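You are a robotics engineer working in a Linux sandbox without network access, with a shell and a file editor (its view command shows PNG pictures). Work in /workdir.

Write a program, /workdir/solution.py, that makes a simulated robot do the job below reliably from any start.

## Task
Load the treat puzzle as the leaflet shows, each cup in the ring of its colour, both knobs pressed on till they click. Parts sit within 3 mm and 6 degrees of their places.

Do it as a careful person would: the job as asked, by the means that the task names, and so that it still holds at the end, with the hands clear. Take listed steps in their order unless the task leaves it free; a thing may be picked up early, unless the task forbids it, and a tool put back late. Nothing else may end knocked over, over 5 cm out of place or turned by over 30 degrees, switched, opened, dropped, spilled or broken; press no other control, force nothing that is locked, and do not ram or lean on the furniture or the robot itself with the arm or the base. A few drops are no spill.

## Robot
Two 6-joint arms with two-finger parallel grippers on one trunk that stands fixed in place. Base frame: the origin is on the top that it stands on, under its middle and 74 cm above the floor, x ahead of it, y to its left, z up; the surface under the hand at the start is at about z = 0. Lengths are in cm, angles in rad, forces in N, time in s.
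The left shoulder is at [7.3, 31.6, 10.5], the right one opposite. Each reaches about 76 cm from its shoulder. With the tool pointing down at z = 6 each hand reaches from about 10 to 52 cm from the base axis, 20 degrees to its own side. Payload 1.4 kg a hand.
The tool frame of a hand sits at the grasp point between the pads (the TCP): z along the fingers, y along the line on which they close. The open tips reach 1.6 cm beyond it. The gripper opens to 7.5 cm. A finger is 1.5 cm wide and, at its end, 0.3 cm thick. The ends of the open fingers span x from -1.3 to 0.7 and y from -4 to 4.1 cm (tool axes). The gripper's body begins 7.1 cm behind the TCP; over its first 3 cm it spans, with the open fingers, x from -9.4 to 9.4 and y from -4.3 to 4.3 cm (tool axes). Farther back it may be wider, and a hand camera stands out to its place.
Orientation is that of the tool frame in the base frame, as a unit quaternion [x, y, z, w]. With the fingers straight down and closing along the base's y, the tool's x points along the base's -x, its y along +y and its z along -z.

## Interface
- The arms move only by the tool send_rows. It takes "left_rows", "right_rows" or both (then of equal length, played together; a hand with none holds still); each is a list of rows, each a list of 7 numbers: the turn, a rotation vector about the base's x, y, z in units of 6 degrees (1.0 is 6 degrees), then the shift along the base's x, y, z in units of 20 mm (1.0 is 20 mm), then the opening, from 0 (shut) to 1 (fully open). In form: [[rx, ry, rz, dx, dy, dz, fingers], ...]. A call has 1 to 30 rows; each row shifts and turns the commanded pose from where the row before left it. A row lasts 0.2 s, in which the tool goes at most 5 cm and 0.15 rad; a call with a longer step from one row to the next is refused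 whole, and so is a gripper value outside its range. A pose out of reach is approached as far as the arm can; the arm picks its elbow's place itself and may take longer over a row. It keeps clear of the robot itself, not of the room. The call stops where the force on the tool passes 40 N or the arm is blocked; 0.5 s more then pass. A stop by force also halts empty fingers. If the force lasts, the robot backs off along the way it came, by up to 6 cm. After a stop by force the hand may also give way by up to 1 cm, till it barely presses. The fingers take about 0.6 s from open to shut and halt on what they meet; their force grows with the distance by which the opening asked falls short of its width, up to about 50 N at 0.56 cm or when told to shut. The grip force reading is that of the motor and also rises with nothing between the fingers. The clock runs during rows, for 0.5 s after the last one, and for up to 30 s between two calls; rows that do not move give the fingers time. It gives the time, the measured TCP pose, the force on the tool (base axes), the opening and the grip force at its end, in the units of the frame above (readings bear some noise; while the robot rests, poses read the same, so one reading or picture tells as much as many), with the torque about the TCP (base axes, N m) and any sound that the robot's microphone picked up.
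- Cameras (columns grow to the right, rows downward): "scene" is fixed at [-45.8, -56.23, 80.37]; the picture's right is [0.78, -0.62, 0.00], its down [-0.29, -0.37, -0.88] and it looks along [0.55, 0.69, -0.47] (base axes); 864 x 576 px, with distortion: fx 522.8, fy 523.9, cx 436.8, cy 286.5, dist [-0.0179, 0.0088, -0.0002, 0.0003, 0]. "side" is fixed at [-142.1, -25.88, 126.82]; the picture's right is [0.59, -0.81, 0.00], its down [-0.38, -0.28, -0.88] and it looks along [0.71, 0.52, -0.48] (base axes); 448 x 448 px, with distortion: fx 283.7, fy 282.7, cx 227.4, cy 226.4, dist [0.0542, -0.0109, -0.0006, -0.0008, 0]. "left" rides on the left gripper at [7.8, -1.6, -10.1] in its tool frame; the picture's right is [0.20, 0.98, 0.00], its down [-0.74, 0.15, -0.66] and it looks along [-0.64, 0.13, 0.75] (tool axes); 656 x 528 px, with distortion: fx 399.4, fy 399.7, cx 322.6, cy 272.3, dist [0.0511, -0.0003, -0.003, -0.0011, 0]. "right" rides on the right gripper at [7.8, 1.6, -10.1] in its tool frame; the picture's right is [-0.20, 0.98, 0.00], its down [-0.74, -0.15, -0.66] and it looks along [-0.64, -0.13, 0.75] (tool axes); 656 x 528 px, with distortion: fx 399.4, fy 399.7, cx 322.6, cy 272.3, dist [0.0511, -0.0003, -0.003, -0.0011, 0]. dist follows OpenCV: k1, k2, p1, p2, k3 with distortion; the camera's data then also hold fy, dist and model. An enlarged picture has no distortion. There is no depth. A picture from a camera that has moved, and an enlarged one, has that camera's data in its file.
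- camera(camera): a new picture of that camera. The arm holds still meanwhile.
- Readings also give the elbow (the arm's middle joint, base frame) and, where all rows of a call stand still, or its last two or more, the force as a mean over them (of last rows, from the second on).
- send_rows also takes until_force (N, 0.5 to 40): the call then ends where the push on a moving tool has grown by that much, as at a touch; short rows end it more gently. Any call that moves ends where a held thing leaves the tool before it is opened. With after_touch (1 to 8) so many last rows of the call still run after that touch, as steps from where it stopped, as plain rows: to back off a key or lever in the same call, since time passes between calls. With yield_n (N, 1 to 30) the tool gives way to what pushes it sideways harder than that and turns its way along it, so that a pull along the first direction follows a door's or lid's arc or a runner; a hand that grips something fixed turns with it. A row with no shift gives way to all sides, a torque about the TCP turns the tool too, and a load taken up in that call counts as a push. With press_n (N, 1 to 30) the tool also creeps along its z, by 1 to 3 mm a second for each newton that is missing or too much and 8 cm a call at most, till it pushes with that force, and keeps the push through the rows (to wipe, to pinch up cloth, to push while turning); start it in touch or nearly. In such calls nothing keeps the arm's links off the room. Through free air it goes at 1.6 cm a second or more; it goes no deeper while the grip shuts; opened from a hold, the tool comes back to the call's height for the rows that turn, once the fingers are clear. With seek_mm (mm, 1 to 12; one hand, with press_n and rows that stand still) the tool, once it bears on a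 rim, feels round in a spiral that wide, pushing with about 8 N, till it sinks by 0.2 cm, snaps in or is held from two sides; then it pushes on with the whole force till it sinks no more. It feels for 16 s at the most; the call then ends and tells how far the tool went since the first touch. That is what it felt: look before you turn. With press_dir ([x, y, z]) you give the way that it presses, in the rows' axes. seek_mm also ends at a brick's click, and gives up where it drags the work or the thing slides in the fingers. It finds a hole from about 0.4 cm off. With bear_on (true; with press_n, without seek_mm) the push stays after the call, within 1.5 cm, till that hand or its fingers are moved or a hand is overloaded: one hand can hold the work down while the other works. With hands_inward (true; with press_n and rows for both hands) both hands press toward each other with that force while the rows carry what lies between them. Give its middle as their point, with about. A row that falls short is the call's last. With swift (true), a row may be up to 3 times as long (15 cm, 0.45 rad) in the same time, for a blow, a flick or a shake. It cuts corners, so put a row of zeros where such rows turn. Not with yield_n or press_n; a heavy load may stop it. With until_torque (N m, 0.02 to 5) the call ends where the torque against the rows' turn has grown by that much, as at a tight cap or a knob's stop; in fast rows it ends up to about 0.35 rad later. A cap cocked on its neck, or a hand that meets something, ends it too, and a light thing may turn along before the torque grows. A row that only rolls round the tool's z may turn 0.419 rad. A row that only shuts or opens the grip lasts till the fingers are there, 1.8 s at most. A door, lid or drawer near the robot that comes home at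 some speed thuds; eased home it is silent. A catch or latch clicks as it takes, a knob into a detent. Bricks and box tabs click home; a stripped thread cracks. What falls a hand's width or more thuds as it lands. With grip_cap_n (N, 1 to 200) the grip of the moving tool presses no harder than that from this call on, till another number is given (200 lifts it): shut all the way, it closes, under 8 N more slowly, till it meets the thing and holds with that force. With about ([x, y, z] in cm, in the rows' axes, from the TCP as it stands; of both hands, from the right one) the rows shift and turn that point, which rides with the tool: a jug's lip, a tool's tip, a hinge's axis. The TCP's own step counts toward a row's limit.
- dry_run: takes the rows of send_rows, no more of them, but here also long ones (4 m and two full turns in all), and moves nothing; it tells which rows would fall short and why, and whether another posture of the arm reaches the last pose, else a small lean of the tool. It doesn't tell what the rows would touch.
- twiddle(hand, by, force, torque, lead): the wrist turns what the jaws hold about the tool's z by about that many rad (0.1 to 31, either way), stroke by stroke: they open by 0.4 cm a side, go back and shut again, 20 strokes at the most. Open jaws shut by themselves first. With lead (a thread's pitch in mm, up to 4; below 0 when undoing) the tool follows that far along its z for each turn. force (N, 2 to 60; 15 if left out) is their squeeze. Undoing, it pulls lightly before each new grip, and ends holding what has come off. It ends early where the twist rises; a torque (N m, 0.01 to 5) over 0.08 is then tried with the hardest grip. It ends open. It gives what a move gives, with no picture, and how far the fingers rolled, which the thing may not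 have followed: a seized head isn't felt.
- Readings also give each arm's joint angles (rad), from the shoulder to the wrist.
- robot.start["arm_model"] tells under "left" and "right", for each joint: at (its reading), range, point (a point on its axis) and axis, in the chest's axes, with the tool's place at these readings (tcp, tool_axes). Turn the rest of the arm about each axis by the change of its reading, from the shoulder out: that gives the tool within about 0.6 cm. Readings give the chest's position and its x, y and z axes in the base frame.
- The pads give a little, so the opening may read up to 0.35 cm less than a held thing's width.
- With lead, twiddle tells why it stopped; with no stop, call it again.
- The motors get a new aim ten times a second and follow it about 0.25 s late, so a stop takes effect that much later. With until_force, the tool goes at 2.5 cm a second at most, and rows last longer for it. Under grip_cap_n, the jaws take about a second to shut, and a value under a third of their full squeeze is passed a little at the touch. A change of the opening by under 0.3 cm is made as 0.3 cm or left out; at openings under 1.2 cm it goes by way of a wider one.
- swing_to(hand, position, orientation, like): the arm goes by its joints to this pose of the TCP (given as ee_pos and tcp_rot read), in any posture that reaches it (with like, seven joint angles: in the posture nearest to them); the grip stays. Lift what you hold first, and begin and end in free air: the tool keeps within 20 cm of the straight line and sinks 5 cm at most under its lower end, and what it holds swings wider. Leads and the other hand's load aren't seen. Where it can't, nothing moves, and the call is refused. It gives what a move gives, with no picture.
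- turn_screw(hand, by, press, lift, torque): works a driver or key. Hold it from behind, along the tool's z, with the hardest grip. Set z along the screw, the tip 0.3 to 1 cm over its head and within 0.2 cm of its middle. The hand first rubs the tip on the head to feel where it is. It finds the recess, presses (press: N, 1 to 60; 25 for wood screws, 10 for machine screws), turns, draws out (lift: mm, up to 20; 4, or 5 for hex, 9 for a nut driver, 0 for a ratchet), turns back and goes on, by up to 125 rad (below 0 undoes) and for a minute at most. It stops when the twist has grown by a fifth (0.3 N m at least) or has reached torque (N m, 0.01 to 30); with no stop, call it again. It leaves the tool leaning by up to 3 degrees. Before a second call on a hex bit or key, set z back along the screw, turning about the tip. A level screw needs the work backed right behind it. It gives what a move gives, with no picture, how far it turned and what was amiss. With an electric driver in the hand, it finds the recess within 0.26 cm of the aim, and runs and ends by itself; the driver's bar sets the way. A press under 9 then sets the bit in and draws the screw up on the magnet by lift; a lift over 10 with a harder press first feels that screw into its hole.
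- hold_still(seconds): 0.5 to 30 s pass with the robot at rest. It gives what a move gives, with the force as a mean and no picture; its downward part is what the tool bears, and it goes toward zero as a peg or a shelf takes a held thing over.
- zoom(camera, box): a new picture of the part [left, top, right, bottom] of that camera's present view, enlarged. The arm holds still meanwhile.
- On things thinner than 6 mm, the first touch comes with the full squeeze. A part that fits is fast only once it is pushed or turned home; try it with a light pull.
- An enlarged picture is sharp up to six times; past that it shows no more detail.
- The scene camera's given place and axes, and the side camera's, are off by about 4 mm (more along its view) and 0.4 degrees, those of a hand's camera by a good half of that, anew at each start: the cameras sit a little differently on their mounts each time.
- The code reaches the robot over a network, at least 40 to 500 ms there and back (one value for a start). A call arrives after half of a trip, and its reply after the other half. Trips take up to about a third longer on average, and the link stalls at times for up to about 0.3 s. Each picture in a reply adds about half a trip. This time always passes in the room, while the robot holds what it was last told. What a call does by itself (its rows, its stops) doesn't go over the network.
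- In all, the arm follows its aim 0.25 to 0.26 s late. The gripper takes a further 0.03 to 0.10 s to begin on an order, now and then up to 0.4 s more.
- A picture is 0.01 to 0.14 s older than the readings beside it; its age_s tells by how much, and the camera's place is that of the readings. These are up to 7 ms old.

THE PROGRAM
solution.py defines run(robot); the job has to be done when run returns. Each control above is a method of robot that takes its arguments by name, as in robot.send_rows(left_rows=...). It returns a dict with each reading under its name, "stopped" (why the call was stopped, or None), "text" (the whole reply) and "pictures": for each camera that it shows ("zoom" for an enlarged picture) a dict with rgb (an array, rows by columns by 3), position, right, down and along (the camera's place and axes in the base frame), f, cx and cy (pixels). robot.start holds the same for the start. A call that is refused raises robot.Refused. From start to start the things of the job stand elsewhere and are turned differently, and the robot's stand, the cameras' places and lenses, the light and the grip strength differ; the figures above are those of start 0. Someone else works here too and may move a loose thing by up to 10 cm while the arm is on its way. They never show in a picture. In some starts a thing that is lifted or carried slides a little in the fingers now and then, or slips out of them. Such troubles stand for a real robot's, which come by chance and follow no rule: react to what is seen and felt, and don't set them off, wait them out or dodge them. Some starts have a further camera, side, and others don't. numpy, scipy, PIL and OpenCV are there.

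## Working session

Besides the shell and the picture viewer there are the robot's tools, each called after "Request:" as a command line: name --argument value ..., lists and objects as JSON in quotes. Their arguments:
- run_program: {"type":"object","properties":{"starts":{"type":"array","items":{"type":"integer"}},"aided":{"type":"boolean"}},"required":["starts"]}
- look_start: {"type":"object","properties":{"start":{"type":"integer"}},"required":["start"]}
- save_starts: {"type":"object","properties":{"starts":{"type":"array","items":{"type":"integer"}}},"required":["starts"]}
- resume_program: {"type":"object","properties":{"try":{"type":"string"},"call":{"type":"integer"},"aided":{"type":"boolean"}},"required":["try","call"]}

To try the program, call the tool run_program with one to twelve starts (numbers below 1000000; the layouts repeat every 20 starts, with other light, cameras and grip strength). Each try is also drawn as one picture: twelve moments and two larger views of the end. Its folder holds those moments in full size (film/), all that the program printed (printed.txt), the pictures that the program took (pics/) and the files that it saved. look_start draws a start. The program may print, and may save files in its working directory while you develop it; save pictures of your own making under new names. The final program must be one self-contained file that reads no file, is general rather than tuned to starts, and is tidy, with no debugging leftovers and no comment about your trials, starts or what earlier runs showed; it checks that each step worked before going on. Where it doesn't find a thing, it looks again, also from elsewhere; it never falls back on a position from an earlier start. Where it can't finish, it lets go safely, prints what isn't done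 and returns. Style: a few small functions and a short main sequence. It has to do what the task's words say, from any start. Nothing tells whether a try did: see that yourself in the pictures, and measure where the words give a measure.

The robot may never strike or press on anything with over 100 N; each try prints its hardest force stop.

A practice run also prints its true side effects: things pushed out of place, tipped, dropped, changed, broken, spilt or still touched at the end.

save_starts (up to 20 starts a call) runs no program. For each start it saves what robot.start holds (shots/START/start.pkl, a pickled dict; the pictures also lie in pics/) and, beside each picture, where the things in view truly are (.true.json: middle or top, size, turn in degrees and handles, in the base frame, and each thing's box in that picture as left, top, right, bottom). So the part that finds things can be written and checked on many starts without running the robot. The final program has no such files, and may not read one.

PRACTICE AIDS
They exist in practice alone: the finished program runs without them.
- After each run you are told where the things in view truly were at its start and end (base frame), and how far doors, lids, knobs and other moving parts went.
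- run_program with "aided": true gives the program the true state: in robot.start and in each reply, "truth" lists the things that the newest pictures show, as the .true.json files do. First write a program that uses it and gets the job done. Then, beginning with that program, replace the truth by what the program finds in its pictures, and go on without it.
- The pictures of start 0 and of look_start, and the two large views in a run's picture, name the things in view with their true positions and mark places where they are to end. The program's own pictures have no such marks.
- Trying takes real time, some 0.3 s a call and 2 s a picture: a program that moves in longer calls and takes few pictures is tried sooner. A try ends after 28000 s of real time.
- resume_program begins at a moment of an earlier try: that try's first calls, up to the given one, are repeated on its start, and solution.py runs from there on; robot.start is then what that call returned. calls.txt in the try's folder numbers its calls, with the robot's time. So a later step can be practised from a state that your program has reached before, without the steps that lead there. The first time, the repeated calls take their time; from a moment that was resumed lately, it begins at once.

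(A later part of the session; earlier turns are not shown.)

```bash
cd /workdir; wc -l src/*; cat src/a_head.py src/b_vision.py
```

```text
  193 src/a_head.py
  271 src/b_vision.py
  116 src/c_find.py
  203 src/d_arm.py
  184 src/e_table.py
  130 src/f_plan.py
   77 src/g_look.py
  288 src/h_steps.py
 1462 total
"""Loads the treat puzzle: liver treats, mint treats, bone cover, cups, lock knobs.

The arms' readings are some millimetres and degrees off, so every grasp and every fit is steered
by the hand cameras: outline models of the parts are matched to the pictures, and a part and its
place are measured in the same picture. Lengths are in cm, angles in rad; poses are 4 x 4 matrices.
"""
import re
from collections import Counter
from contextlib import suppress
from copy import copy
from dataclasses import dataclass, replace
from functools import cache
from itertools import islice, product

import cv2
import numpy as np
from numpy.linalg import inv, norm
from scipy.spatial.transform import Rotation

UP = np.array([0.0, 0.0, 1.0])
DEG = np.pi / 180

# ---------------------------------------------------------------- the puzzle

PLATE_HALF, PLATE_FOOT, PLATE_TOP, PLATE_BEVEL = (12.2, 10.0), 0.38, 1.8, 0.035
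RING_OUTER, RING_INNER, RING_HEIGHT = 2.9, 2.5, 0.72
RINGS = {"red": (-4.6, -6.6), "yellow": (4.6, -6.6), "blue": (-4.6, 6.6), "purple": (4.6, 6.6)}
WELLS = ((-4.4, 0.0), (0.0, 0.0), (4.4, 0.0))
POST_X, POST_RADIUS, POST_TOP = 8.8, 0.5, 5.7
BONE_TOP, BONE_SHAFT, BONE_NECK, BONE_HOLE = 2.6, 2.3, 6.7, 0.58
BONE_QUARTER = ((10.42, 0.0), (11.1, 1.35), (11.08, 1.9), (10.65, 2.75), (10.35, 3.13), (9.9, 3.37),
                (8.0, 3.37), (7.6, 3.13), (BONE_NECK, BONE_SHAFT), (0.0, BONE_SHAFT))
TRAY_FLOOR = 0.8

# Turned parts, as (radius, height) from the foot up.
TREAT_PROFILE = ((1.15, 0.0), (1.3, 0.15), (1.3, 1.35), (1.15, 1.5))
CUP_PROFILE = ((2.35, 0.0), (2.35, 2.2), (1.9, 3.62))
POST_PROFILE = ((POST_RADIUS, PLATE_TOP + BONE_TOP), (POST_RADIUS, POST_TOP - 0.15), (0.37, POST_TOP))
RING_PROFILE = ((RING_OUTER, 0.0), (RING_OUTER, RING_HEIGHT))
KNOB_PROFILE = ((1.4, 0.0), (1.4, 1.68), (1.18, 2.13), (0.55, 2.5))

# Colours, as ranges of (lowest hue, highest hue, least saturation, most saturation).
COLOURS = {
    "teal": [(150, 197, 0.2, 1)],
    "blue": [(203, 250, 0.17, 1)],
    "purple": [(254, 342, 0.2, 1)],
    "red": [(-17, 2, 0.2, 1), (2, 7, 0.35, 1), (7, 13, 0.66, 1)],
    "liver": [(7, 23.5, 0.33, 0.72)],
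    "orange": [(15, 37, 0.63, 1)],
    "yellow": [(38, 48, 0.57, 1), (48, 68, 0.32, 1)],
    "mint": [(68, 135, 0.33, 1)],
}
EDGE_COLOURS = {**COLOURS, "red": COLOURS["red"] + [(7, 21, 0.5, 1)]}       # a glossy wall mirrors the tray


@dataclass(frozen=True)
class Kind:
    name: str
    colour: str
    profile: tuple      # empty for the bone
    width: float        # between the pads
    height: float
    tips: float = 0     # how high over its foot the fingertips take it
    squeeze: float = 0  # N
    entry: float = 0    # how high over its seat it meets its rim or post
    mouth: float = 0    # the radius of the hollow in its foot

    @property
    def opening(self):
        return self.width + 1.4


LIVER, MINT = (Kind(f"{colour} treat", colour, TREAT_PROFILE, 2.6, 1.5, 0.65, 5, 0.45)
               for colour in ("liver", "mint"))
CUPS = [Kind(f"{colour} cup", colour, CUP_PROFILE, 4.7, 3.8, 1.1, 15, RING_HEIGHT, 1.97) for colour in RINGS]
KNOB = Kind("knob", "orange", KNOB_PROFILE, 2.8, 2.5, 0.65, 40, POST_TOP - PLATE_TOP - BONE_TOP, 0.55)
BONE = Kind("bone", "white", (), 2 * BONE_SHAFT, BONE_TOP, 0.9, 40, POST_TOP - PLATE_TOP)
RING = Kind("ring", "", RING_PROFILE, 2 * RING_OUTER, RING_HEIGHT)
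POST = Kind("post", "teal", POST_PROFILE, 2 * POST_RADIUS, POST_TOP)
KINDS = (LIVER, MINT, BONE, *CUPS, KNOB)  #DEV

# The leaflet's steps in their order: each part with its seat in the base's frame.
STEPS = ([(LIVER, (x, y, PLATE_TOP)) for x, y in WELLS]
         + [(MINT, (x, y, PLATE_TOP)) for x, y in RINGS.values()]
         + [(BONE, (0.0, 0.0, PLATE_TOP))]
         + [(cup, (*RINGS[cup.colour], PLATE_TOP)) for cup in CUPS]
         + [(KNOB, (x, 0.0, PLATE_TOP + BONE_TOP)) for x in (-POST_X, POST_X)])

ATTEMPTS = 30       # for one step

# ---------------------------------------------------------------- the robot

FOOT = {"left": np.array([6.0, 30.0, 0.0]), "right": np.array([6.0, -30.0, 0.0])}
SHOULDER, UPPER_ARM, FOREARM, WRIST = (2.0, 0.0, 10.5), 26.4, 25.22, 7.4
HAND = np.array([4.4, 0.0, 16.63])      # from the wrist's middle to the TCP, tool axes
GRIPPER_BODY = (-3.5, 0.0, -5.0)
WRIST_MIDDLES, WRIST_LIMITS = np.array([0.24, 0, 0]), np.array([1.53, 1.53, 2.05])
FRICTION = np.array([4, 8, 8, 4, 4, 5]) / 1000      # how far an aim must lead to move a joint
OPEN, TIP, PAD = 7.5, 1.6, 0.45         # the widest gap; the tips beyond the TCP; the grip behind the tips
PRESS_DEPTH = 2.7                       # how far the aim goes beyond a knob that is pressed
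GAMMA = 2.2                             # of the cameras
CARRY_HEIGHT, BONE_HEIGHT, LOOKOUT_HEIGHT = 10.3, 11.8, 12.5        # of the TCP
WORK_FRONT = 37.0                       # a hand goes farther ahead than this only to something it has seen
# Corners of a finger in tool axes, with y counted from its pad: down the back, up the pad's far side.
FINGER = np.array([(0.75, 2.32, -5.0), (0.71, 0.74, -1.15), (0.65, 0.28, TIP), (0.65, 0.0, TIP),
                   (-0.62, 0.0, TIP), (-4.49, 0.17, -3.0)])


# ---------------------------------------------------------------- geometry

def turn(vector):
    return cv2.Rodrigues(np.asarray(vector, float))[0]


def turn_vector(rotation):
    return Rotation.from_matrix(rotation).as_rotvec()


def turn_between(a, b):
    return turn_vector(b[:3, :3] @ a[:3, :3].T)


def pose(position=(0, 0, 0), rotation=np.eye(3)):
    result = np.eye(4)
    result[:3, :3], result[:3, 3] = rotation, position
    return result


def apply(frame, points):
    return np.asarray(points) @ frame[:3, :3].T + frame[:3, 3]


def shifted(frame, shift):
    return pose(shift) @ frame


def heading(vector):
    return np.arctan2(vector[1], vector[0])


def lean_of(frame):
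    return np.arctan2(norm(frame[:2, 2]), frame[2, 2])


def apart(a, b):
    return norm((a - b)[:2])


def swing(a, b):
    """The shortest turn, as a vector, that takes the unit vector a to b."""
    axis = np.cross(a, b)
    return axis * np.arctan2(norm(axis), a @ b) / (norm(axis) + 1e-12)


def hand_turn(bearing, tilt=0.0):
    """Fingers down and the camera facing the bearing; a tilt over 0 raises the camera."""
    return turn(bearing * UP) @ turn((0, np.pi + tilt, 0))


def tool_at(hand, joints):
    frame = pose(FOOT[hand])
    links = (SHOULDER, UPPER_ARM * UP, FOREARM * UP, WRIST * UP, (0, 0, 0), HAND)
    for axis, angle, link in zip(np.eye(3)[[2, 1, 1, 1, 0, 2]], joints, links):
        frame = frame @ pose(rotation=turn(axis * angle)) @ pose(link)
    return frame


def joints_at(hand, tool):
    """The joint angles for a tool pose; out of reach, the elbow's comes out as 0."""
    wrist = apply(tool, -HAND) - FOOT[hand]
    plane = turn(heading(wrist) * UP)
    axes = plane.T @ tool[:3, :3]
    pitch = np.arctan2(axes[0, 2], axes[2, 2]) % (2 * np.pi)
    last = turn((0, -pitch, 0)) @ axes
    span = plane.T @ wrist - SHOULDER - WRIST * turn((0, pitch, 0))[:, 2]
    elbow = np.arccos(np.clip((span @ span - UPPER_ARM ** 2 - FOREARM ** 2) / (2 * UPPER_ARM * FOREARM), -1, 1))
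    shoulder = (np.arctan2(span[0], span[2])
                - np.arctan2(FOREARM * np.sin(elbow), UPPER_ARM + FOREARM * np.cos(elbow)))
    return np.array([heading(wrist), shoulder, elbow, pitch - shoulder - elbow,
                     np.arctan2(-last[1, 2], last[2, 2]), np.arctan2(-last[0, 1], last[0, 0])])


def in_reach(hand, tool):
    """The pose with the fingers leaning away from the arm's foot, if the stretched arm needs that."""
    outward = turn(turn(heading(tool[:3, 3] - FOOT[hand]) * UP) @ (0, -0.5 * DEG, 0))
    for _ in range(30):
        joints = joints_at(hand, tool)
        if joints[2] > 0.4 and joints[3] < WRIST_MIDDLES[0] + WRIST_LIMITS[0] - 0.05:
            break
        tool = pose(tool[:3, 3], outward @ tool[:3, :3])
    return tool


# ---------------------------------------------------------------- outline models
# An outline is a function of the eye's place in the thing's own frame. It lists stretches of
# (colour, points, tangents) that run anticlockwise round that colour as the eye sees it.

def spokes(count, first=0.0, last=2 * np.pi):
    angles = first + (last - first) * (np.arange(count) + 0.5) / count
    return np.c_[np.cos(angles), np.sin(angles), np.zeros(count)]


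def circle(colour, centre, radius, count, facing=UP):
    return colour, centre + radius * spokes(count), np.cross(facing, spokes(count))


def wall(colour, points, outward, low, high, eye):
    """An upright wall shows its foot where it faces the eye and its top edge elsewhere."""
    heights = np.where(((eye - points) * outward).sum(1) > 0, low, high)
    return colour, points + heights[:, None] * UP, np.cross(UP, outward)


def polyline(colour, corners, count):
    steps = np.diff(corners, axis=0)
    ends = np.cumsum(norm(steps, axis=1))
    along = (np.arange(count) + 0.5) / count * ends[-1]
    leg = np.searchsorted(ends, along)
    tangents = steps[leg] / norm(steps[leg], axis=1)[:, None]
    return colour, corners[leg + 1] - (ends[leg] - along)[:, None] * tangents, tangents


@cache
def mesh_of(kind):
    if kind is BONE:
        return np.array([(a * x, b * y, z) for x, y in BONE_QUARTER
                         for a in (-1, 1) for b in (-1, 1) for z in (0, BONE_TOP)])
    return np.vstack([radius * spokes(40) + height * UP for radius, height in kind.profile])


def turned_outline(kind, count=72, hollow=False):
    mesh = mesh_of(kind)

    def outline(eye):
        rays = (mesh - eye) @ turn(swing(-UP, -eye / norm(eye)))
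        hull = cv2.convexHull(np.float32(-100 * rays[:, :2] / rays[:, 2:]), returnPoints=False)[:, 0]
        mouth = [circle("shade", 0, kind.mouth, 30, -UP)] if hollow and eye[2] < -0.2 * norm(eye) else []
        return [polyline(kind.colour, mesh[np.r_[hull, hull[0]]], count), *mouth]
    return outline


def base_outline(eye):
    stretches = []
    for colour, (x, y) in RINGS.items():
        for radius, side in ((RING_OUTER, 1), (RING_INNER, -1)):
            _, points, tangents = wall(colour, (x, y, 0) + radius * spokes(48), side * spokes(48),
                                       PLATE_TOP, PLATE_TOP + RING_HEIGHT, eye)
            foot = points[:, 2] == PLATE_TOP        # in shade, so told by where the plate's colour ends
            stretches += [("teal", points[foot], -tangents[foot]), (colour, points[~foot], tangents[~foot])]
    half = np.r_[PLATE_HALF, 0]
    for out in spokes(4, -45 * DEG, 315 * DEG):
        edge = out * half + np.outer(np.linspace(-1, 1, 28), np.cross(UP, out) * (half - 2.7))
        if (eye - edge[0]) @ out < 0:
            edge = edge - PLATE_BEVEL * out
        stretches.append(wall("teal", edge, np.tile(out, (28, 1)), PLATE_FOOT, PLATE_TOP - PLATE_BEVEL, eye))
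    return stretches


def bone_outline(_eye):
    """The edges of the bone's top face, and its two holes."""
    quarter = np.array([(x, y, BONE_TOP) for x, y in BONE_QUARTER])
    half = np.vstack([quarter, quarter[-2::-1] * (-1, 1, 1)])
    return [stretch for end in (1, -1) for stretch in (
        polyline("white", half * (end, end, 1), 70), circle("dark", (end * POST_X, 0, BONE_TOP), BONE_HOLE, 24))]


def bone_silhouette(eye):
    """The same, but with the foot of each wall that faces the eye."""
    return [wall(colour, points * (1, 1, 0), np.cross(tangents, UP), BONE_TOP * (colour == "dark"), BONE_TOP, eye)
            for colour, points, tangents in bone_outline(eye)]


def cover_outline(eye):
    """What the fitted bone adds to the base's outline: its far edges, and the posts against it."""
    stretches = [(colour, points[(far := points[:, 2] > 0)] + PLATE_TOP * UP, tangents[far])
                 for colour, points, tangents in bone_silhouette(eye)[::2]]
    for foot in np.outer((-POST_X, POST_X), (1, 0, 0)):
        (colour, points, tangents), = turned_outline(POST, 24)(eye - foot)
        stretches.append((colour, points + foot, tangents))
    return stretches


def in_sight(points, eye, pillars):
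    """Which points no upright cylinder (x, y, radius, top) hides from the eye."""
    rises = pillars[:, 3] - points[:, None, 2]
    runs = ((eye - points)[:, :2] / (eye - points)[:, 2:])[:, None]
    toward = pillars[:, :2] - points[:, None, :2]
    nearest = np.clip((toward * runs).sum(2) / (runs ** 2).sum(2), 0, rises)
    return ((rises < 0.05) | (norm(toward - nearest[..., None] * runs, axis=2) > pillars[:, 2] + 0.17)).all(1)


def finger_corners(gap):
    finger = FINGER + (0, gap / 2, 0)
    return finger, finger[::-1] * (1, -1, 1)


def fingers_outline(_eye):
    return [stretch for corners in finger_corners(OPEN)
            for stretch in (polyline("dark", corners, 60), polyline("dark", corners[2:4], 3))]


# ---------------------------------------------------------------- seeing

@dataclass
class Match:
    pose: np.ndarray
    hits: int       # outline points that lie on an edge in the picture
    share: float    # their share of the points in view

    @property
    def score(self):
        return self.hits * np.sqrt(self.share)


class View:
    """A hand camera's picture: undistorted, white-balanced and with the gripper masked."""

    def __init__(self, picture, tool, mount, casts, gap=None):
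        self.tool, self.camera = tool, tool @ mount
        self.lens = np.array([[picture["f"], 0, picture["cx"]],
                              [0, picture.get("fy", picture["f"]), picture["cy"]], [0, 0, 1]])
        layers = np.dstack([picture["rgb"], np.ones(picture["rgb"].shape[:2])]).astype(np.float32)
        layers = cv2.undistort(layers, self.lens, np.array(picture.get("dist", [0] * 5), float))
        self.clear = self._clear(layers[..., 3], gap)
        self.rgb = self._balanced(layers[..., :3] / 255, casts)
        self.light = self.rgb ** GAMMA
        self.hsv = cv2.cvtColor(cv2.GaussianBlur(self.rgb, (0, 0), 0.9), cv2.COLOR_RGB2HSV)
        self.masks = {}

    def _clear(self, filled, gap):
        clear = np.uint8(filled > 0.99)
        if gap is not None:
            for corners, order in zip(finger_corners(gap), (1, -1)):
                pixels = self.project(apply(self.tool, corners))[::order]
                root = np.vstack([pixels[[0, 1, 4, 5]], pixels[0] + (order * 40, 60), pixels[5] + (0, 60)])
                for piece in (pixels[1:], root):
                    cv2.fillConvexPoly(clear, cv2.convexHull(np.int32(np.rint(piece))), 0)
            clear[int(0.8 * len(clear)):] = 0
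        return cv2.erode(clear, np.ones((9, 9)), borderValue=0).astype(np.float32)

    def _balanced(self, rgb, casts):
        """Adds this picture's colour cast to those of the camera's others, and takes out their median."""
        few = rgb[::3, ::3][self.clear[::3, ::3] > 0]
        pale = few[(few.min(1) > 0.79 * few.max(1)) & (few.max(1) > 0.4)]
        white = np.median(pale, axis=0) if len(pale) > 100 else np.full(3, 0.65)
        self.brightness = white.mean()
        casts.append(white / self.brightness)
        return np.float32(rgb / np.median(casts, axis=0))

    def correct(self, tool):
        """Takes a better pose of the hand, and gives the change."""
        change = tool @ inv(self.tool)
        self.tool, self.camera = tool, change @ self.camera
        return change

    def without(self, things):
        """The same view with what these things hide left out."""
        view = copy(self)
        view.clear = self.clear.copy()
        for piece in [piece for thing in things for piece in thing.pieces()]:
            if apply(inv(self.camera), piece)[:, 2].min() > 1:
                hull = cv2.convexHull(np.int32(self.project(piece)))
                cv2.polylines(cv2.fillConvexPoly(view.clear, hull, 0), [hull], True, 0, 7)
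        return view

    def shows(self, place):
        around = self.project(place + np.vstack([2 * spokes(8), [UP]]))
        return norm(place - self.camera[:3, 3]) < 33 and self.sample(self.clear, around[None]).min() > 0.5

    def fills(self, thing):
        """Whether the inside of a thing's outline has its colour, as far as that is in view."""
        pixels = self.project(0.4 * thing.middle + 0.6 * thing.points())[None]
        return self.sample((self.mask(thing.kind.colour, edge=True) - 0.3) * self.clear, pixels).sum() > 0

    def mask(self, colour, edge=False):
        """How much each pixel has of that colour."""
        if (colour, edge) not in self.masks:
            hue, saturation, value = cv2.split(self.hsv)
            if colour == "dark":
                mask = value < 0.72 * cv2.dilate(value, np.ones((25, 25)))
            elif colour == "shade":
                mask = -2 * np.log(self.rgb.mean(2) + 0.05)
            elif colour == "white":
                mask = (saturation < 0.15) & (value > 0.5 * self.brightness)
            else:
                mask = np.max([((hue - a) % 360 < b - a) * (saturation <= high) * (0.5 + 5 * (saturation - low))
                               for a, b, low, high in (EDGE_COLOURS if edge else COLOURS)[colour]], 0).clip(0, 1)
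            if colour == "liver":       # its shaded side is nearly black
                mask[((hue + 10) % 360 < 46) & (value < 0.3 * self.brightness)] = 1
            self.masks[colour, edge] = np.float32(mask)
        return self.masks[colour, edge]

    def project(self, points):
        rays = apply(inv(self.camera), points) @ self.lens.T
        return rays[..., :2] / np.maximum(rays[..., 2:], 0.1)

    def ground(self, pixel, height):
        """Where the pixel's ray meets the level plane at that height."""
        ray = self.camera[:3, :3] @ inv(self.lens) @ (*pixel, 1)
        return self.camera[:3, 3] + ray * (height - self.camera[2, 3]) / min(ray[2], -0.05)

    @staticmethod
    def sample(image, pixels):
        pixels = np.float32(np.clip(pixels, -100, 5000))
        return cv2.remap(image, pixels[..., 0], pixels[..., 1], cv2.INTER_LINEAR)

    def edges(self, colours, pixels, normals, reach):
        """How far along each normal its colour ends, whether it does, and whether that is in view."""
        steps = np.arange(-reach - 4.5, reach + 5)
        lines = pixels[:, None] + steps[:, None] * normals[:, None]
        inside = np.zeros(lines.shape[:2])
        for colour in set(colours):
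            inside[colours == colour] = self.sample(self.mask(colour, edge=True), lines[colours == colour])
        windows = np.lib.stride_tricks.sliding_window_view
        shares = windows(inside, 4, axis=1).mean(2)
        beyond = np.where(colours == "white", 0.6, 1)       # the table is nearly white, too
        ending = np.minimum(shares[:, :-6] - beyond[:, None] * shares[:, 6:], 1)
        change = windows(self.sample(self.rgb, lines), 10, axis=1)[..., 3:7] @ (0.5, 0.5, -0.5, -0.5)
        score = norm(change, axis=2) * ending * (ending > 0.3) * self.sample(self.clear, lines)[:, 5:-4]
        offsets = np.arange(-reach, reach + 1.0)
        best = offsets[np.argmax(score / (1 + 2 * (offsets / reach) ** 2), axis=1)]
        for _ in range(2):
            fine = best[:, None] + np.arange(-2.75, 3, 0.5)
            shades = self.sample(self.light, pixels[:, None] + fine[..., None] * normals[:, None])
            shades = shades - shades[:, -2:].mean(1, keepdims=True)
            full = shades[:, :2].mean(1, keepdims=True)
            best = best + np.clip((shades * full).sum(2) / ((full ** 2).sum(2) + 1e-6), 0, 1).sum(1) / 2 - 3
        return best, score.max(1) > 0.03, self.sample(self.clear, pixels[:, None])[:, 0] > 0.5

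    def observe(self, outline, frame, reach):
        stretches = outline(apply(inv(frame), self.camera[:3, 3]))
        colours = np.concatenate([[colour] * len(points) for colour, points, _ in stretches])
        points, tangents = (np.vstack([stretch[k] for stretch in stretches]) for k in (1, 2))
        pixels = self.project(apply(frame, points))
        along = self.project(apply(frame, points + 0.01 * tangents)) - pixels
        normals = np.c_[-along[:, 1], along[:, 0]] / (norm(along, axis=1)[:, None] + 1e-9)
        return (points, pixels, normals, *self.edges(colours, pixels, normals, reach))

    def match(self, outline, guess, slack, reach=20):
        """Moves a guessed pose till the outline lies on the picture's edges.

        slack tells how far the guess may be off: three turns and three shifts in its own axes.
        """
        def moved(change):
            return guess @ pose(change[3:] * slack[3:], turn(change[:3] * slack[:3]))

        change = np.zeros(6)
        for width in [w for w in (60, 45, 32, 32, 20, 20, 12, 8, 5, 3, 3) if w <= reach]:
            points, pixels, normals, offsets, found, _ = self.observe(outline, moved(change), width)
            goals = (pixels + offsets[:, None] * normals)[found]

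            def misses(change):
                return ((self.project(apply(moved(change), points[found])) - goals) * normals[found]).sum(1)

            for _ in range(3):
                miss = misses(change)
                slopes = np.array([misses(change + 0.01 * axis) - miss for axis in np.eye(6)]) / 0.01
                weights = 1 / ((width / 3) ** 2 + 2 * miss ** 2)
                change -= np.linalg.solve(slopes * weights @ slopes.T + np.eye(6),
                                          slopes @ (weights * miss) + change)
        *_, offsets, found, in_view = self.observe(outline, moved(change), 3)
        hits = int(np.sum(found & in_view & (abs(offsets) < 1.5)))
        return Match(moved(change), hits, (hits + 1) / (in_view.sum() + 1))
```

```bash
cd /workdir; cat src/c_find.py src/d_arm.py
```

```text
def slack(lean, spin, shift, rise):
    return np.array([lean * DEG, lean * DEG, spin * DEG, shift, shift, rise])


def outline_of(kind):
    return bone_outline if kind is BONE else turned_outline(kind, hollow=kind.mouth > 0)


def camera_mount(picture, tool):
    """The camera's pose on its hand, set right by where the open fingers show."""
    axes = Rotation.from_matrix(np.c_[picture["right"], picture["down"], picture["along"]]).as_matrix()
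    given = inv(tool) @ pose(picture["position"], axes)
    fingers = View(picture, np.eye(4), given, []).match(fingers_outline, np.eye(4), slack(0.3, 0.3, 0.4, 0.4), 32)
    return inv(fingers.pose) @ given if fingers.share > 0.5 else given


def guess_base(view):
    """The pose at which the plate and its coloured rings best fit a top view of the picture."""
    def grid(count):
        return np.dstack([*np.mgrid[-count:count + 1, -count:count + 1] / 2, np.zeros((2 * count + 1,) * 2)])

    floor, patch = grid(70) + view.tool[:3, 3] * (1, 1, 0), grid(32)
    pixels = view.project(floor + PLATE_TOP * UP)
    clear = view.sample(view.clear, pixels)
    tops = {colour: view.sample(view.mask(colour), pixels) * clear for colour in ("teal", *RINGS)}
    band = np.float32(abs(norm(patch, axis=2) - RING_OUTER) < 0.9)
    rings = {colour: cv2.filter2D(tops[colour], -1, band) for colour in RINGS}
    peaks = []
    for rotation in [turn(yaw * DEG * UP) for yaw in range(0, 360, 6)]:
        beyond = (abs(patch @ rotation)[..., :2] - PLATE_HALF).max(2)
        score = cv2.filter2D(tops["teal"] - 0.3 * clear, -1, np.float32(beyond < 0))
        for colour, centre in RINGS.items():
            score += 5 * np.roll(rings[colour], np.rint(-2 * rotation[:2, :2] @ centre).astype(int), (0, 1))
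        peaks.append((score.max(), pose(floor.reshape(-1, 3)[score.argmax()], rotation)))
    return max(peaks, key=lambda peak: peak[0])[1]


def blobs(view, colour, radius, height, least=0.4):
    """Where patches of a colour lie that are about as thick as a ball of that radius."""
    mask = cv2.morphologyEx(np.uint8(view.mask(colour) * view.clear > 0.5), cv2.MORPH_CLOSE, np.ones((5, 5)))
    if colour in COLOURS:   # a gap in a patch is glare
        cv2.fillPoly(mask, cv2.findContours(mask, cv2.RETR_EXTERNAL, cv2.CHAIN_APPROX_SIMPLE)[0], 1)
    if colour in RINGS:     # unless the plate shows in it
        mask *= view.mask("teal") < 0.5
    depth = cv2.GaussianBlur(cv2.distanceTransform(mask, cv2.DIST_L2, 5), (0, 0), 1.5)
    rows, columns = np.nonzero((depth > 2) & (depth == cv2.dilate(depth, np.ones((15, 15)))))
    places = []
    for thickness, *pixel in sorted(zip(depth[rows, columns], columns, rows), reverse=True):
        place = view.ground(pixel, height)
        size = thickness * apply(inv(view.camera), place)[2] / view.lens[0, 0] / radius
        if least < size < 1.6 and all(norm(place - other) > 2 * radius for other in places):
            places.append(place)
    return places


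def match_turned(view, kind, middle, lean, leeway):
    """Matches a treat, cup or knob first by its silhouette, then with its mouth, which tells its ends apart."""
    guess = pose(middle, turn(lean)) @ pose(-kind.height / 2 * UP)
    match = view.match(turned_outline(kind), guess, slack(leeway, 0, 1, 1), 32)
    if kind.mouth:
        return view.match(outline_of(kind), match.pose, slack(leeway / 3, 0, 0.3, 0.3), 5)
    if match.pose[2, 2] < 0:
        match.pose = match.pose @ pose(kind.height * UP, turn((np.pi, 0, 0)))
    return match


def match_fallen(view, kind, middle):
    """The best match at any lean. One at which the part would not rest by itself needs a mouth to prove it."""
    def resting(match):
        return any(abs(lean_of(match.pose) / DEG - rest) < 11 for rest in (*rests, 180))

    rests = (107, 151) if kind in CUPS else (90,)
    leans = [(0, 0, 0)] + [angle * DEG * way for angle in (55, *rests) for way in spokes(8)]
    matches = [match_turned(view, kind, middle, lean, 12) for lean in leans]
    return max([match_turned(view, kind, middle, (np.pi, 0, 0), 1)] + [m for m in matches if kind.mouth or resting(m)],
               key=lambda match: match.score + 8 * resting(match))


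def find_turned(view, trusted, kind, thorough):
    """Treats, cups or knobs, matched where the view's edges are trusted. A thorough search finds fallen ones, too."""
    found = []
    for middle in blobs(view, kind.colour, (kind.width + kind.height) / 4, TRAY_FLOOR + kind.height / 2):
        best = match_turned(trusted, kind, middle, (0, 0, 0), 1)
        if thorough and best.hits > 6 and (kind.mouth or best.share < 0.8):
            other = match_fallen(trusted, kind, middle)
            if other.score > max(best.score + 8, 46):
                best = other
        found.append(best)
    return [match for match in found if match.share > 0.62]


def match_bone(view, outline, holes, leans, leeway):
    """The best match among bones that run from one of these places of a hole, leaning in these ways."""
    guesses = [pose(hole, turn(yaw * DEG * UP) @ turn(lean)) @ pose((POST_X, 0, -BONE_TOP))
               for hole, lean, yaw in product(holes, leans, range(0, 360, 8))]
    guesses.sort(key=lambda guess: -view.observe(outline, guess, 12)[4].sum())
    return max((view.match(outline, guess, slack(leeway, 5, 1, 1)) for guess in guesses[:2 * len(holes)]),
               key=lambda match: match.hits)


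def find_bone(view, thorough):
    """Looks for a hole, then for the way in which the bone runs from it: level, or if thorough also propped up."""
    found = []
    for hole in blobs(view, "dark", BONE_HOLE, TRAY_FLOOR + BONE_TOP, least=0.22):
        if view.sample(view.mask("white") * (1 - view.mask("dark")),
                       view.project(hole + 1.15 * spokes(16))[None]).mean() > 0.9:
            best = match_bone(view, bone_outline, [hole], [(0, 0, 0)], 2)
            if thorough and best.share < 0.8:
                holes = [view.ground(view.project(hole), height) for height in (3.5, 5, 6.5, 8, 9.5)]
                leans = np.array(list(product((0, -30, 30), (0, -10, 10), [0]))) * DEG
                other = match_bone(view, bone_silhouette, holes, leans, 10)
                best = other if other.share > 0.7 and other.hits > best.hits + 12 else best
            found.append(best)
    return sorted((match for match in found if match.share > 0.7), key=lambda match: match.hits)[-1:]


# ---------------------------------------------------------------- an arm

class Setback(Exception):
    """A step did not work; it may be tried again."""


def lifted(tool, height=CARRY_HEIGHT):
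    return shifted(tool, max(height - tool[2, 3], 0) * UP)


def line_round(foot, a, b):
    """A line from a to b that bends round an arm's foot, and its length up to each point."""
    line, radii = np.linspace(a, b, 100), np.linspace(apart(a, foot), apart(b, foot), 100).clip(0, 28)
    outward = (line - foot) * (1, 1, 0)
    line += outward * np.maximum(radii / norm(outward, axis=1) - 1, 0)[:, None]
    return line, np.r_[0, np.cumsum(norm(np.diff(line, axis=0), axis=1))]


class Arm:
    """Moves one arm. Poses are true ones: the readings' lean and sag are taken out."""

    def __init__(self, robot, hand):
        self.robot, self.hand = robot, hand
        self.error, self.sightings = np.zeros(3), 0     # lean along and across the arm, and sag
        self.lags = np.array([-FRICTION, FRICTION])     # how far each joint trails its aim, either way
        self.play = np.zeros(6)                         # where each aim stands between these lags
        self.opening, self.clicked, self.blocked = OPEN, False, set()
        self.held, self.parking = None, None            # a part in tool axes, and the pose to put it down at
        self.read(robot.start)
        self.mount, self.casts = camera_mount(robot.start["pictures"][hand], self.reading), []
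        self.regain_aim()

    def read(self, reply):
        rotation = Rotation.from_quat(reply[f"{self.hand}_tcp_rot"]).as_matrix()
        self.reading = pose(reply[f"{self.hand}_ee_pos"], rotation)
        self.gap, self.posture = reply[f"{self.hand}_finger_gap"], reply[f"{self.hand}_joint angles"]
        self.force = np.array(reply[f"{self.hand}_wrist_force"])  #DEV
        self.clicked |= bool(re.search("heard:.*(click|snap)", reply["text"]))

    def corrected(self, frame, sign=1):
        lean = turn(heading(frame[:3, 3] - FOOT[self.hand]) * UP) @ (*self.error[:2], 0)
        return pose(frame[:3, 3] + sign * self.error[2] * UP, turn(sign * lean) @ frame[:3, :3])

    @property
    def tool(self):
        return self.corrected(self.reading)

    def leeway(self, tool):
        """How far the joint that is nearest to its limit is from it, in that pose."""
        joints = joints_at(self.hand, self.corrected(tool, -1))
        return min((joints[2] - 0.3) / 2, 2.8 - joints[2], *(WRIST_LIMITS - abs(joints[3:] - WRIST_MIDDLES)))

    def shoulder_room(self, tool):
        """About how far the hand's camera and body stay from the arm's own shoulder, in that pose."""
        camera, body = apply(tool, [self.mount[:3, 3], GRIPPER_BODY]) - FOOT[self.hand]
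        return min(norm(camera - SHOULDER[2] * UP) - 8.5, norm(body[:2]) - 13)

    def learn_level(self, base):
        """The base lies level on the table, so the way it seems to lie shows the readings' error."""
        place = self.tool[:3, 3]
        lean = turn(-heading(place - FOOT[self.hand]) * UP) @ swing(base[:3, 2], UP)
        self.sightings += 1
        self.error += np.r_[lean[:2], apply(inv(base), place)[2] - place[2]] / min(self.sightings, 4)

    def look(self):
        picture = self.robot.camera(camera=self.hand)["pictures"][self.hand]
        keep(self)  #DEV
        return View(picture, self.tool, self.mount, self.casts, self.gap)

    def rows(self, aims):
        rows = [[*turn_between(a, b) / (6 * DEG), *(b - a)[:3, 3] / 2, self.opening / OPEN]
                for a, b in zip([self.aim, *aims], aims)]
        return {f"{self.hand}_rows": np.array(rows).tolist()}

    def send(self, aims, **options):
        limit = (self.lags[1] - self.lags[0]) / 2
        for change in np.diff([joints_at(self.hand, aim) for aim in (self.aim, *aims)], axis=0):
            self.play = np.clip(self.play + change, -limit, limit)
        for first in range(0, len(aims), 30):
            batch = aims[first:first + 30]
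            reply = self.robot.send_rows(**self.rows(batch), **options)
            self.read(reply)
            self.aim = batch[-1]
            trouble = reply["stopped"] or ("out of reach" in reply["text"]) * "out of reach"
            if self.held and ("left the tool" in trouble or self.gap < self.held.kind.width - 1.2):
                trouble, self.held = f"the {self.held.kind.name} has slipped", None
            if trouble:
                self.regain_aim()
                raise Setback(trouble)

    def regain_aim(self):
        """Rows are relative; after a stop only a swing to where the arm is makes its aim known again."""
        self.aim = self.reading
        with suppress(self.robot.Refused):
            self.read(self.robot.swing_to(
                hand=self.hand, position=self.aim[:3, 3].tolist(), like=list(self.posture),
                orientation=Rotation.from_matrix(self.aim[:3, :3]).as_quat().tolist()))

    def check_free(self):
        strain(self)  #DEV
        if norm((self.aim - self.reading)[:3, 3]) > 2.5:
            self.regain_aim()
            raise Setback("something is in the hand's way")

    def path(self, stops, pace):
        """Aims that lead from stop to stop, the hand turning the way its wrist allows."""
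        aims = [self.aim]
        for stop in stops:
            a, b = aims[-1], in_reach(self.hand, self.corrected(stop, -1))
            change = joints_at(self.hand, b) - joints_at(self.hand, a)
            spin = change[0] - change[5]
            rest = turn_vector(a[:3, :3].T @ turn(-spin * UP) @ b[:3, :3])
            line, lengths = line_round(FOOT[self.hand], a[:3, 3], b[:3, 3])
            count = int(max(lengths[-1] / 2.5, (abs(spin) + norm(rest)) / 0.12) / pace) + 1
            for k in np.arange(1, count + 1) / count:
                place = [np.interp(k * lengths[-1], lengths, coordinate) for coordinate in line.T]
                aims.append(in_reach(self.hand, pose(place, turn(k * spin * UP) @ a[:3, :3] @ turn(k * rest))))
        return aims[1:]

    def can_pass(self, *stops):
        """Asks the robot, unless it has found the last stop blocked before."""
        if (last := stops[-1].tobytes()) not in self.blocked:
            aims = self.path((lifted(self.tool), *stops), 1)
            aims = [aims[round(k)] for k in np.linspace(0, len(aims) - 1, min(len(aims), 30))]
            if "fall short" in self.robot.dry_run(**self.rows(aims))["text"]:
                self.blocked.add(last)
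        return last not in self.blocked

    def move(self, *stops, pace=1.0):
        self.send(self.path(stops, pace))
        self.check_free()

    def travel(self, goal, opening=None):
        """Rises, and goes to over the goal."""
        height = BONE_HEIGHT if self.held and self.held.kind is BONE else CARRY_HEIGHT
        if self.tool[2, 3] < height - 1:
            self.move(lifted(self.tool, height), pace=0.6)
        self.opening = opening or self.opening
        self.move(lifted(self.tool, height), lifted(goal, height))

    def nudge(self, shift, twist):
        """Makes a small move, with the aim going further by what the joints' friction takes."""
        now, aim = joints_at(self.hand, self.reading), joints_at(self.hand, self.aim)
        limit, lead = (self.lags[1] - self.lags[0]) / 2, shift

        def led(share):
            return pose(self.aim[:3, 3] + share * lead, turn(share * twist) @ self.aim[:3, :3])

        for _ in range(30):
            push = self.play + joints_at(self.hand, led(1)) - aim
            miss = shift - (tool_at(self.hand, now + push - np.clip(push, -limit, limit)) - self.reading)[:3, 3]
            if norm(miss * (1, 1, 0.3)) < 0.015:
                break
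            lead = lead + 0.7 * miss
        count = 2 + int(norm(lead) / 0.3 + norm(twist) / 0.04)
        self.send([led(np.sin(np.pi / 2 * k / count)) for k in range(1, count + 1)])
        then = joints_at(self.hand, self.reading)
        lags = np.clip(joints_at(self.hand, self.aim) - then, -3 * FRICTION, 3 * FRICTION)
        self.lags += 0.1 * (lags - self.lags) * (np.outer((-1, 1), then - now) > 0.003)

    def settle(self, goal, within=0.07, tries=5):
        """Brings the fingertips to a nearby pose as exactly as asked."""
        goal = self.corrected(goal, -1)
        for _ in range(tries):
            twist = turn_between(self.reading, goal)
            twist *= norm(twist) > 0.015
            shift = apply(goal, TIP * UP) - self.reading[:3, 3] - TIP * turn(twist) @ self.reading[:3, 2]
            if norm(shift * (1, 1, 0.4)) < within and not twist.any():
                return
            self.nudge(shift * (0.8 if norm(shift) < 0.2 else 1), twist)
            self.check_free()

    def lower(self, goal, step=0.3):
        """Goes down to the goal in short steps, or till something bears the hand. Rims and posts may guide it."""
        free, stalls, top = self.aim, 0, self.tool[2, 3]
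        while (height := (self.tool - goal)[2, 3]) > 0.08:
            if top - self.tool[2, 3] > 0.7:
                goal = shifted(self.tool, -height * UP)
            self.settle(shifted(goal, max(height - step, 0) * UP), within=0, tries=1)
            say("     lower", 10 * (self.tool - goal)[:3, 3], self.force, 10 * (self.aim - self.reading)[:3, 3])  #DEV
            if height - (self.tool - goal)[2, 3] > 0.3 * min(step, height):
                free, stalls = self.aim, 0
            elif (stalls := stalls + 1) == 3:
                return self.send([free] * 2)

    def press(self, forces, **options):
        """Pushes along the fingers with one force after the other, till a click is heard."""
        for force in forces:
            if self.held and not self.clicked:
                with suppress(Setback):
                    self.send([self.aim] * 6, press_n=force, **options)
                say("   press", force, options, self.tool[:3, 3].round(2).tolist(), self.force, self.clicked)  #DEV
        self.regain_aim()

    def open(self, opening):
        self.opening, self.held = min(opening, OPEN), None
        self.send([self.aim] * 2)

    def shut(self, squeeze):
        self.opening = 0.0
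        self.send([self.aim] * 3, grip_cap_n=squeeze)
```

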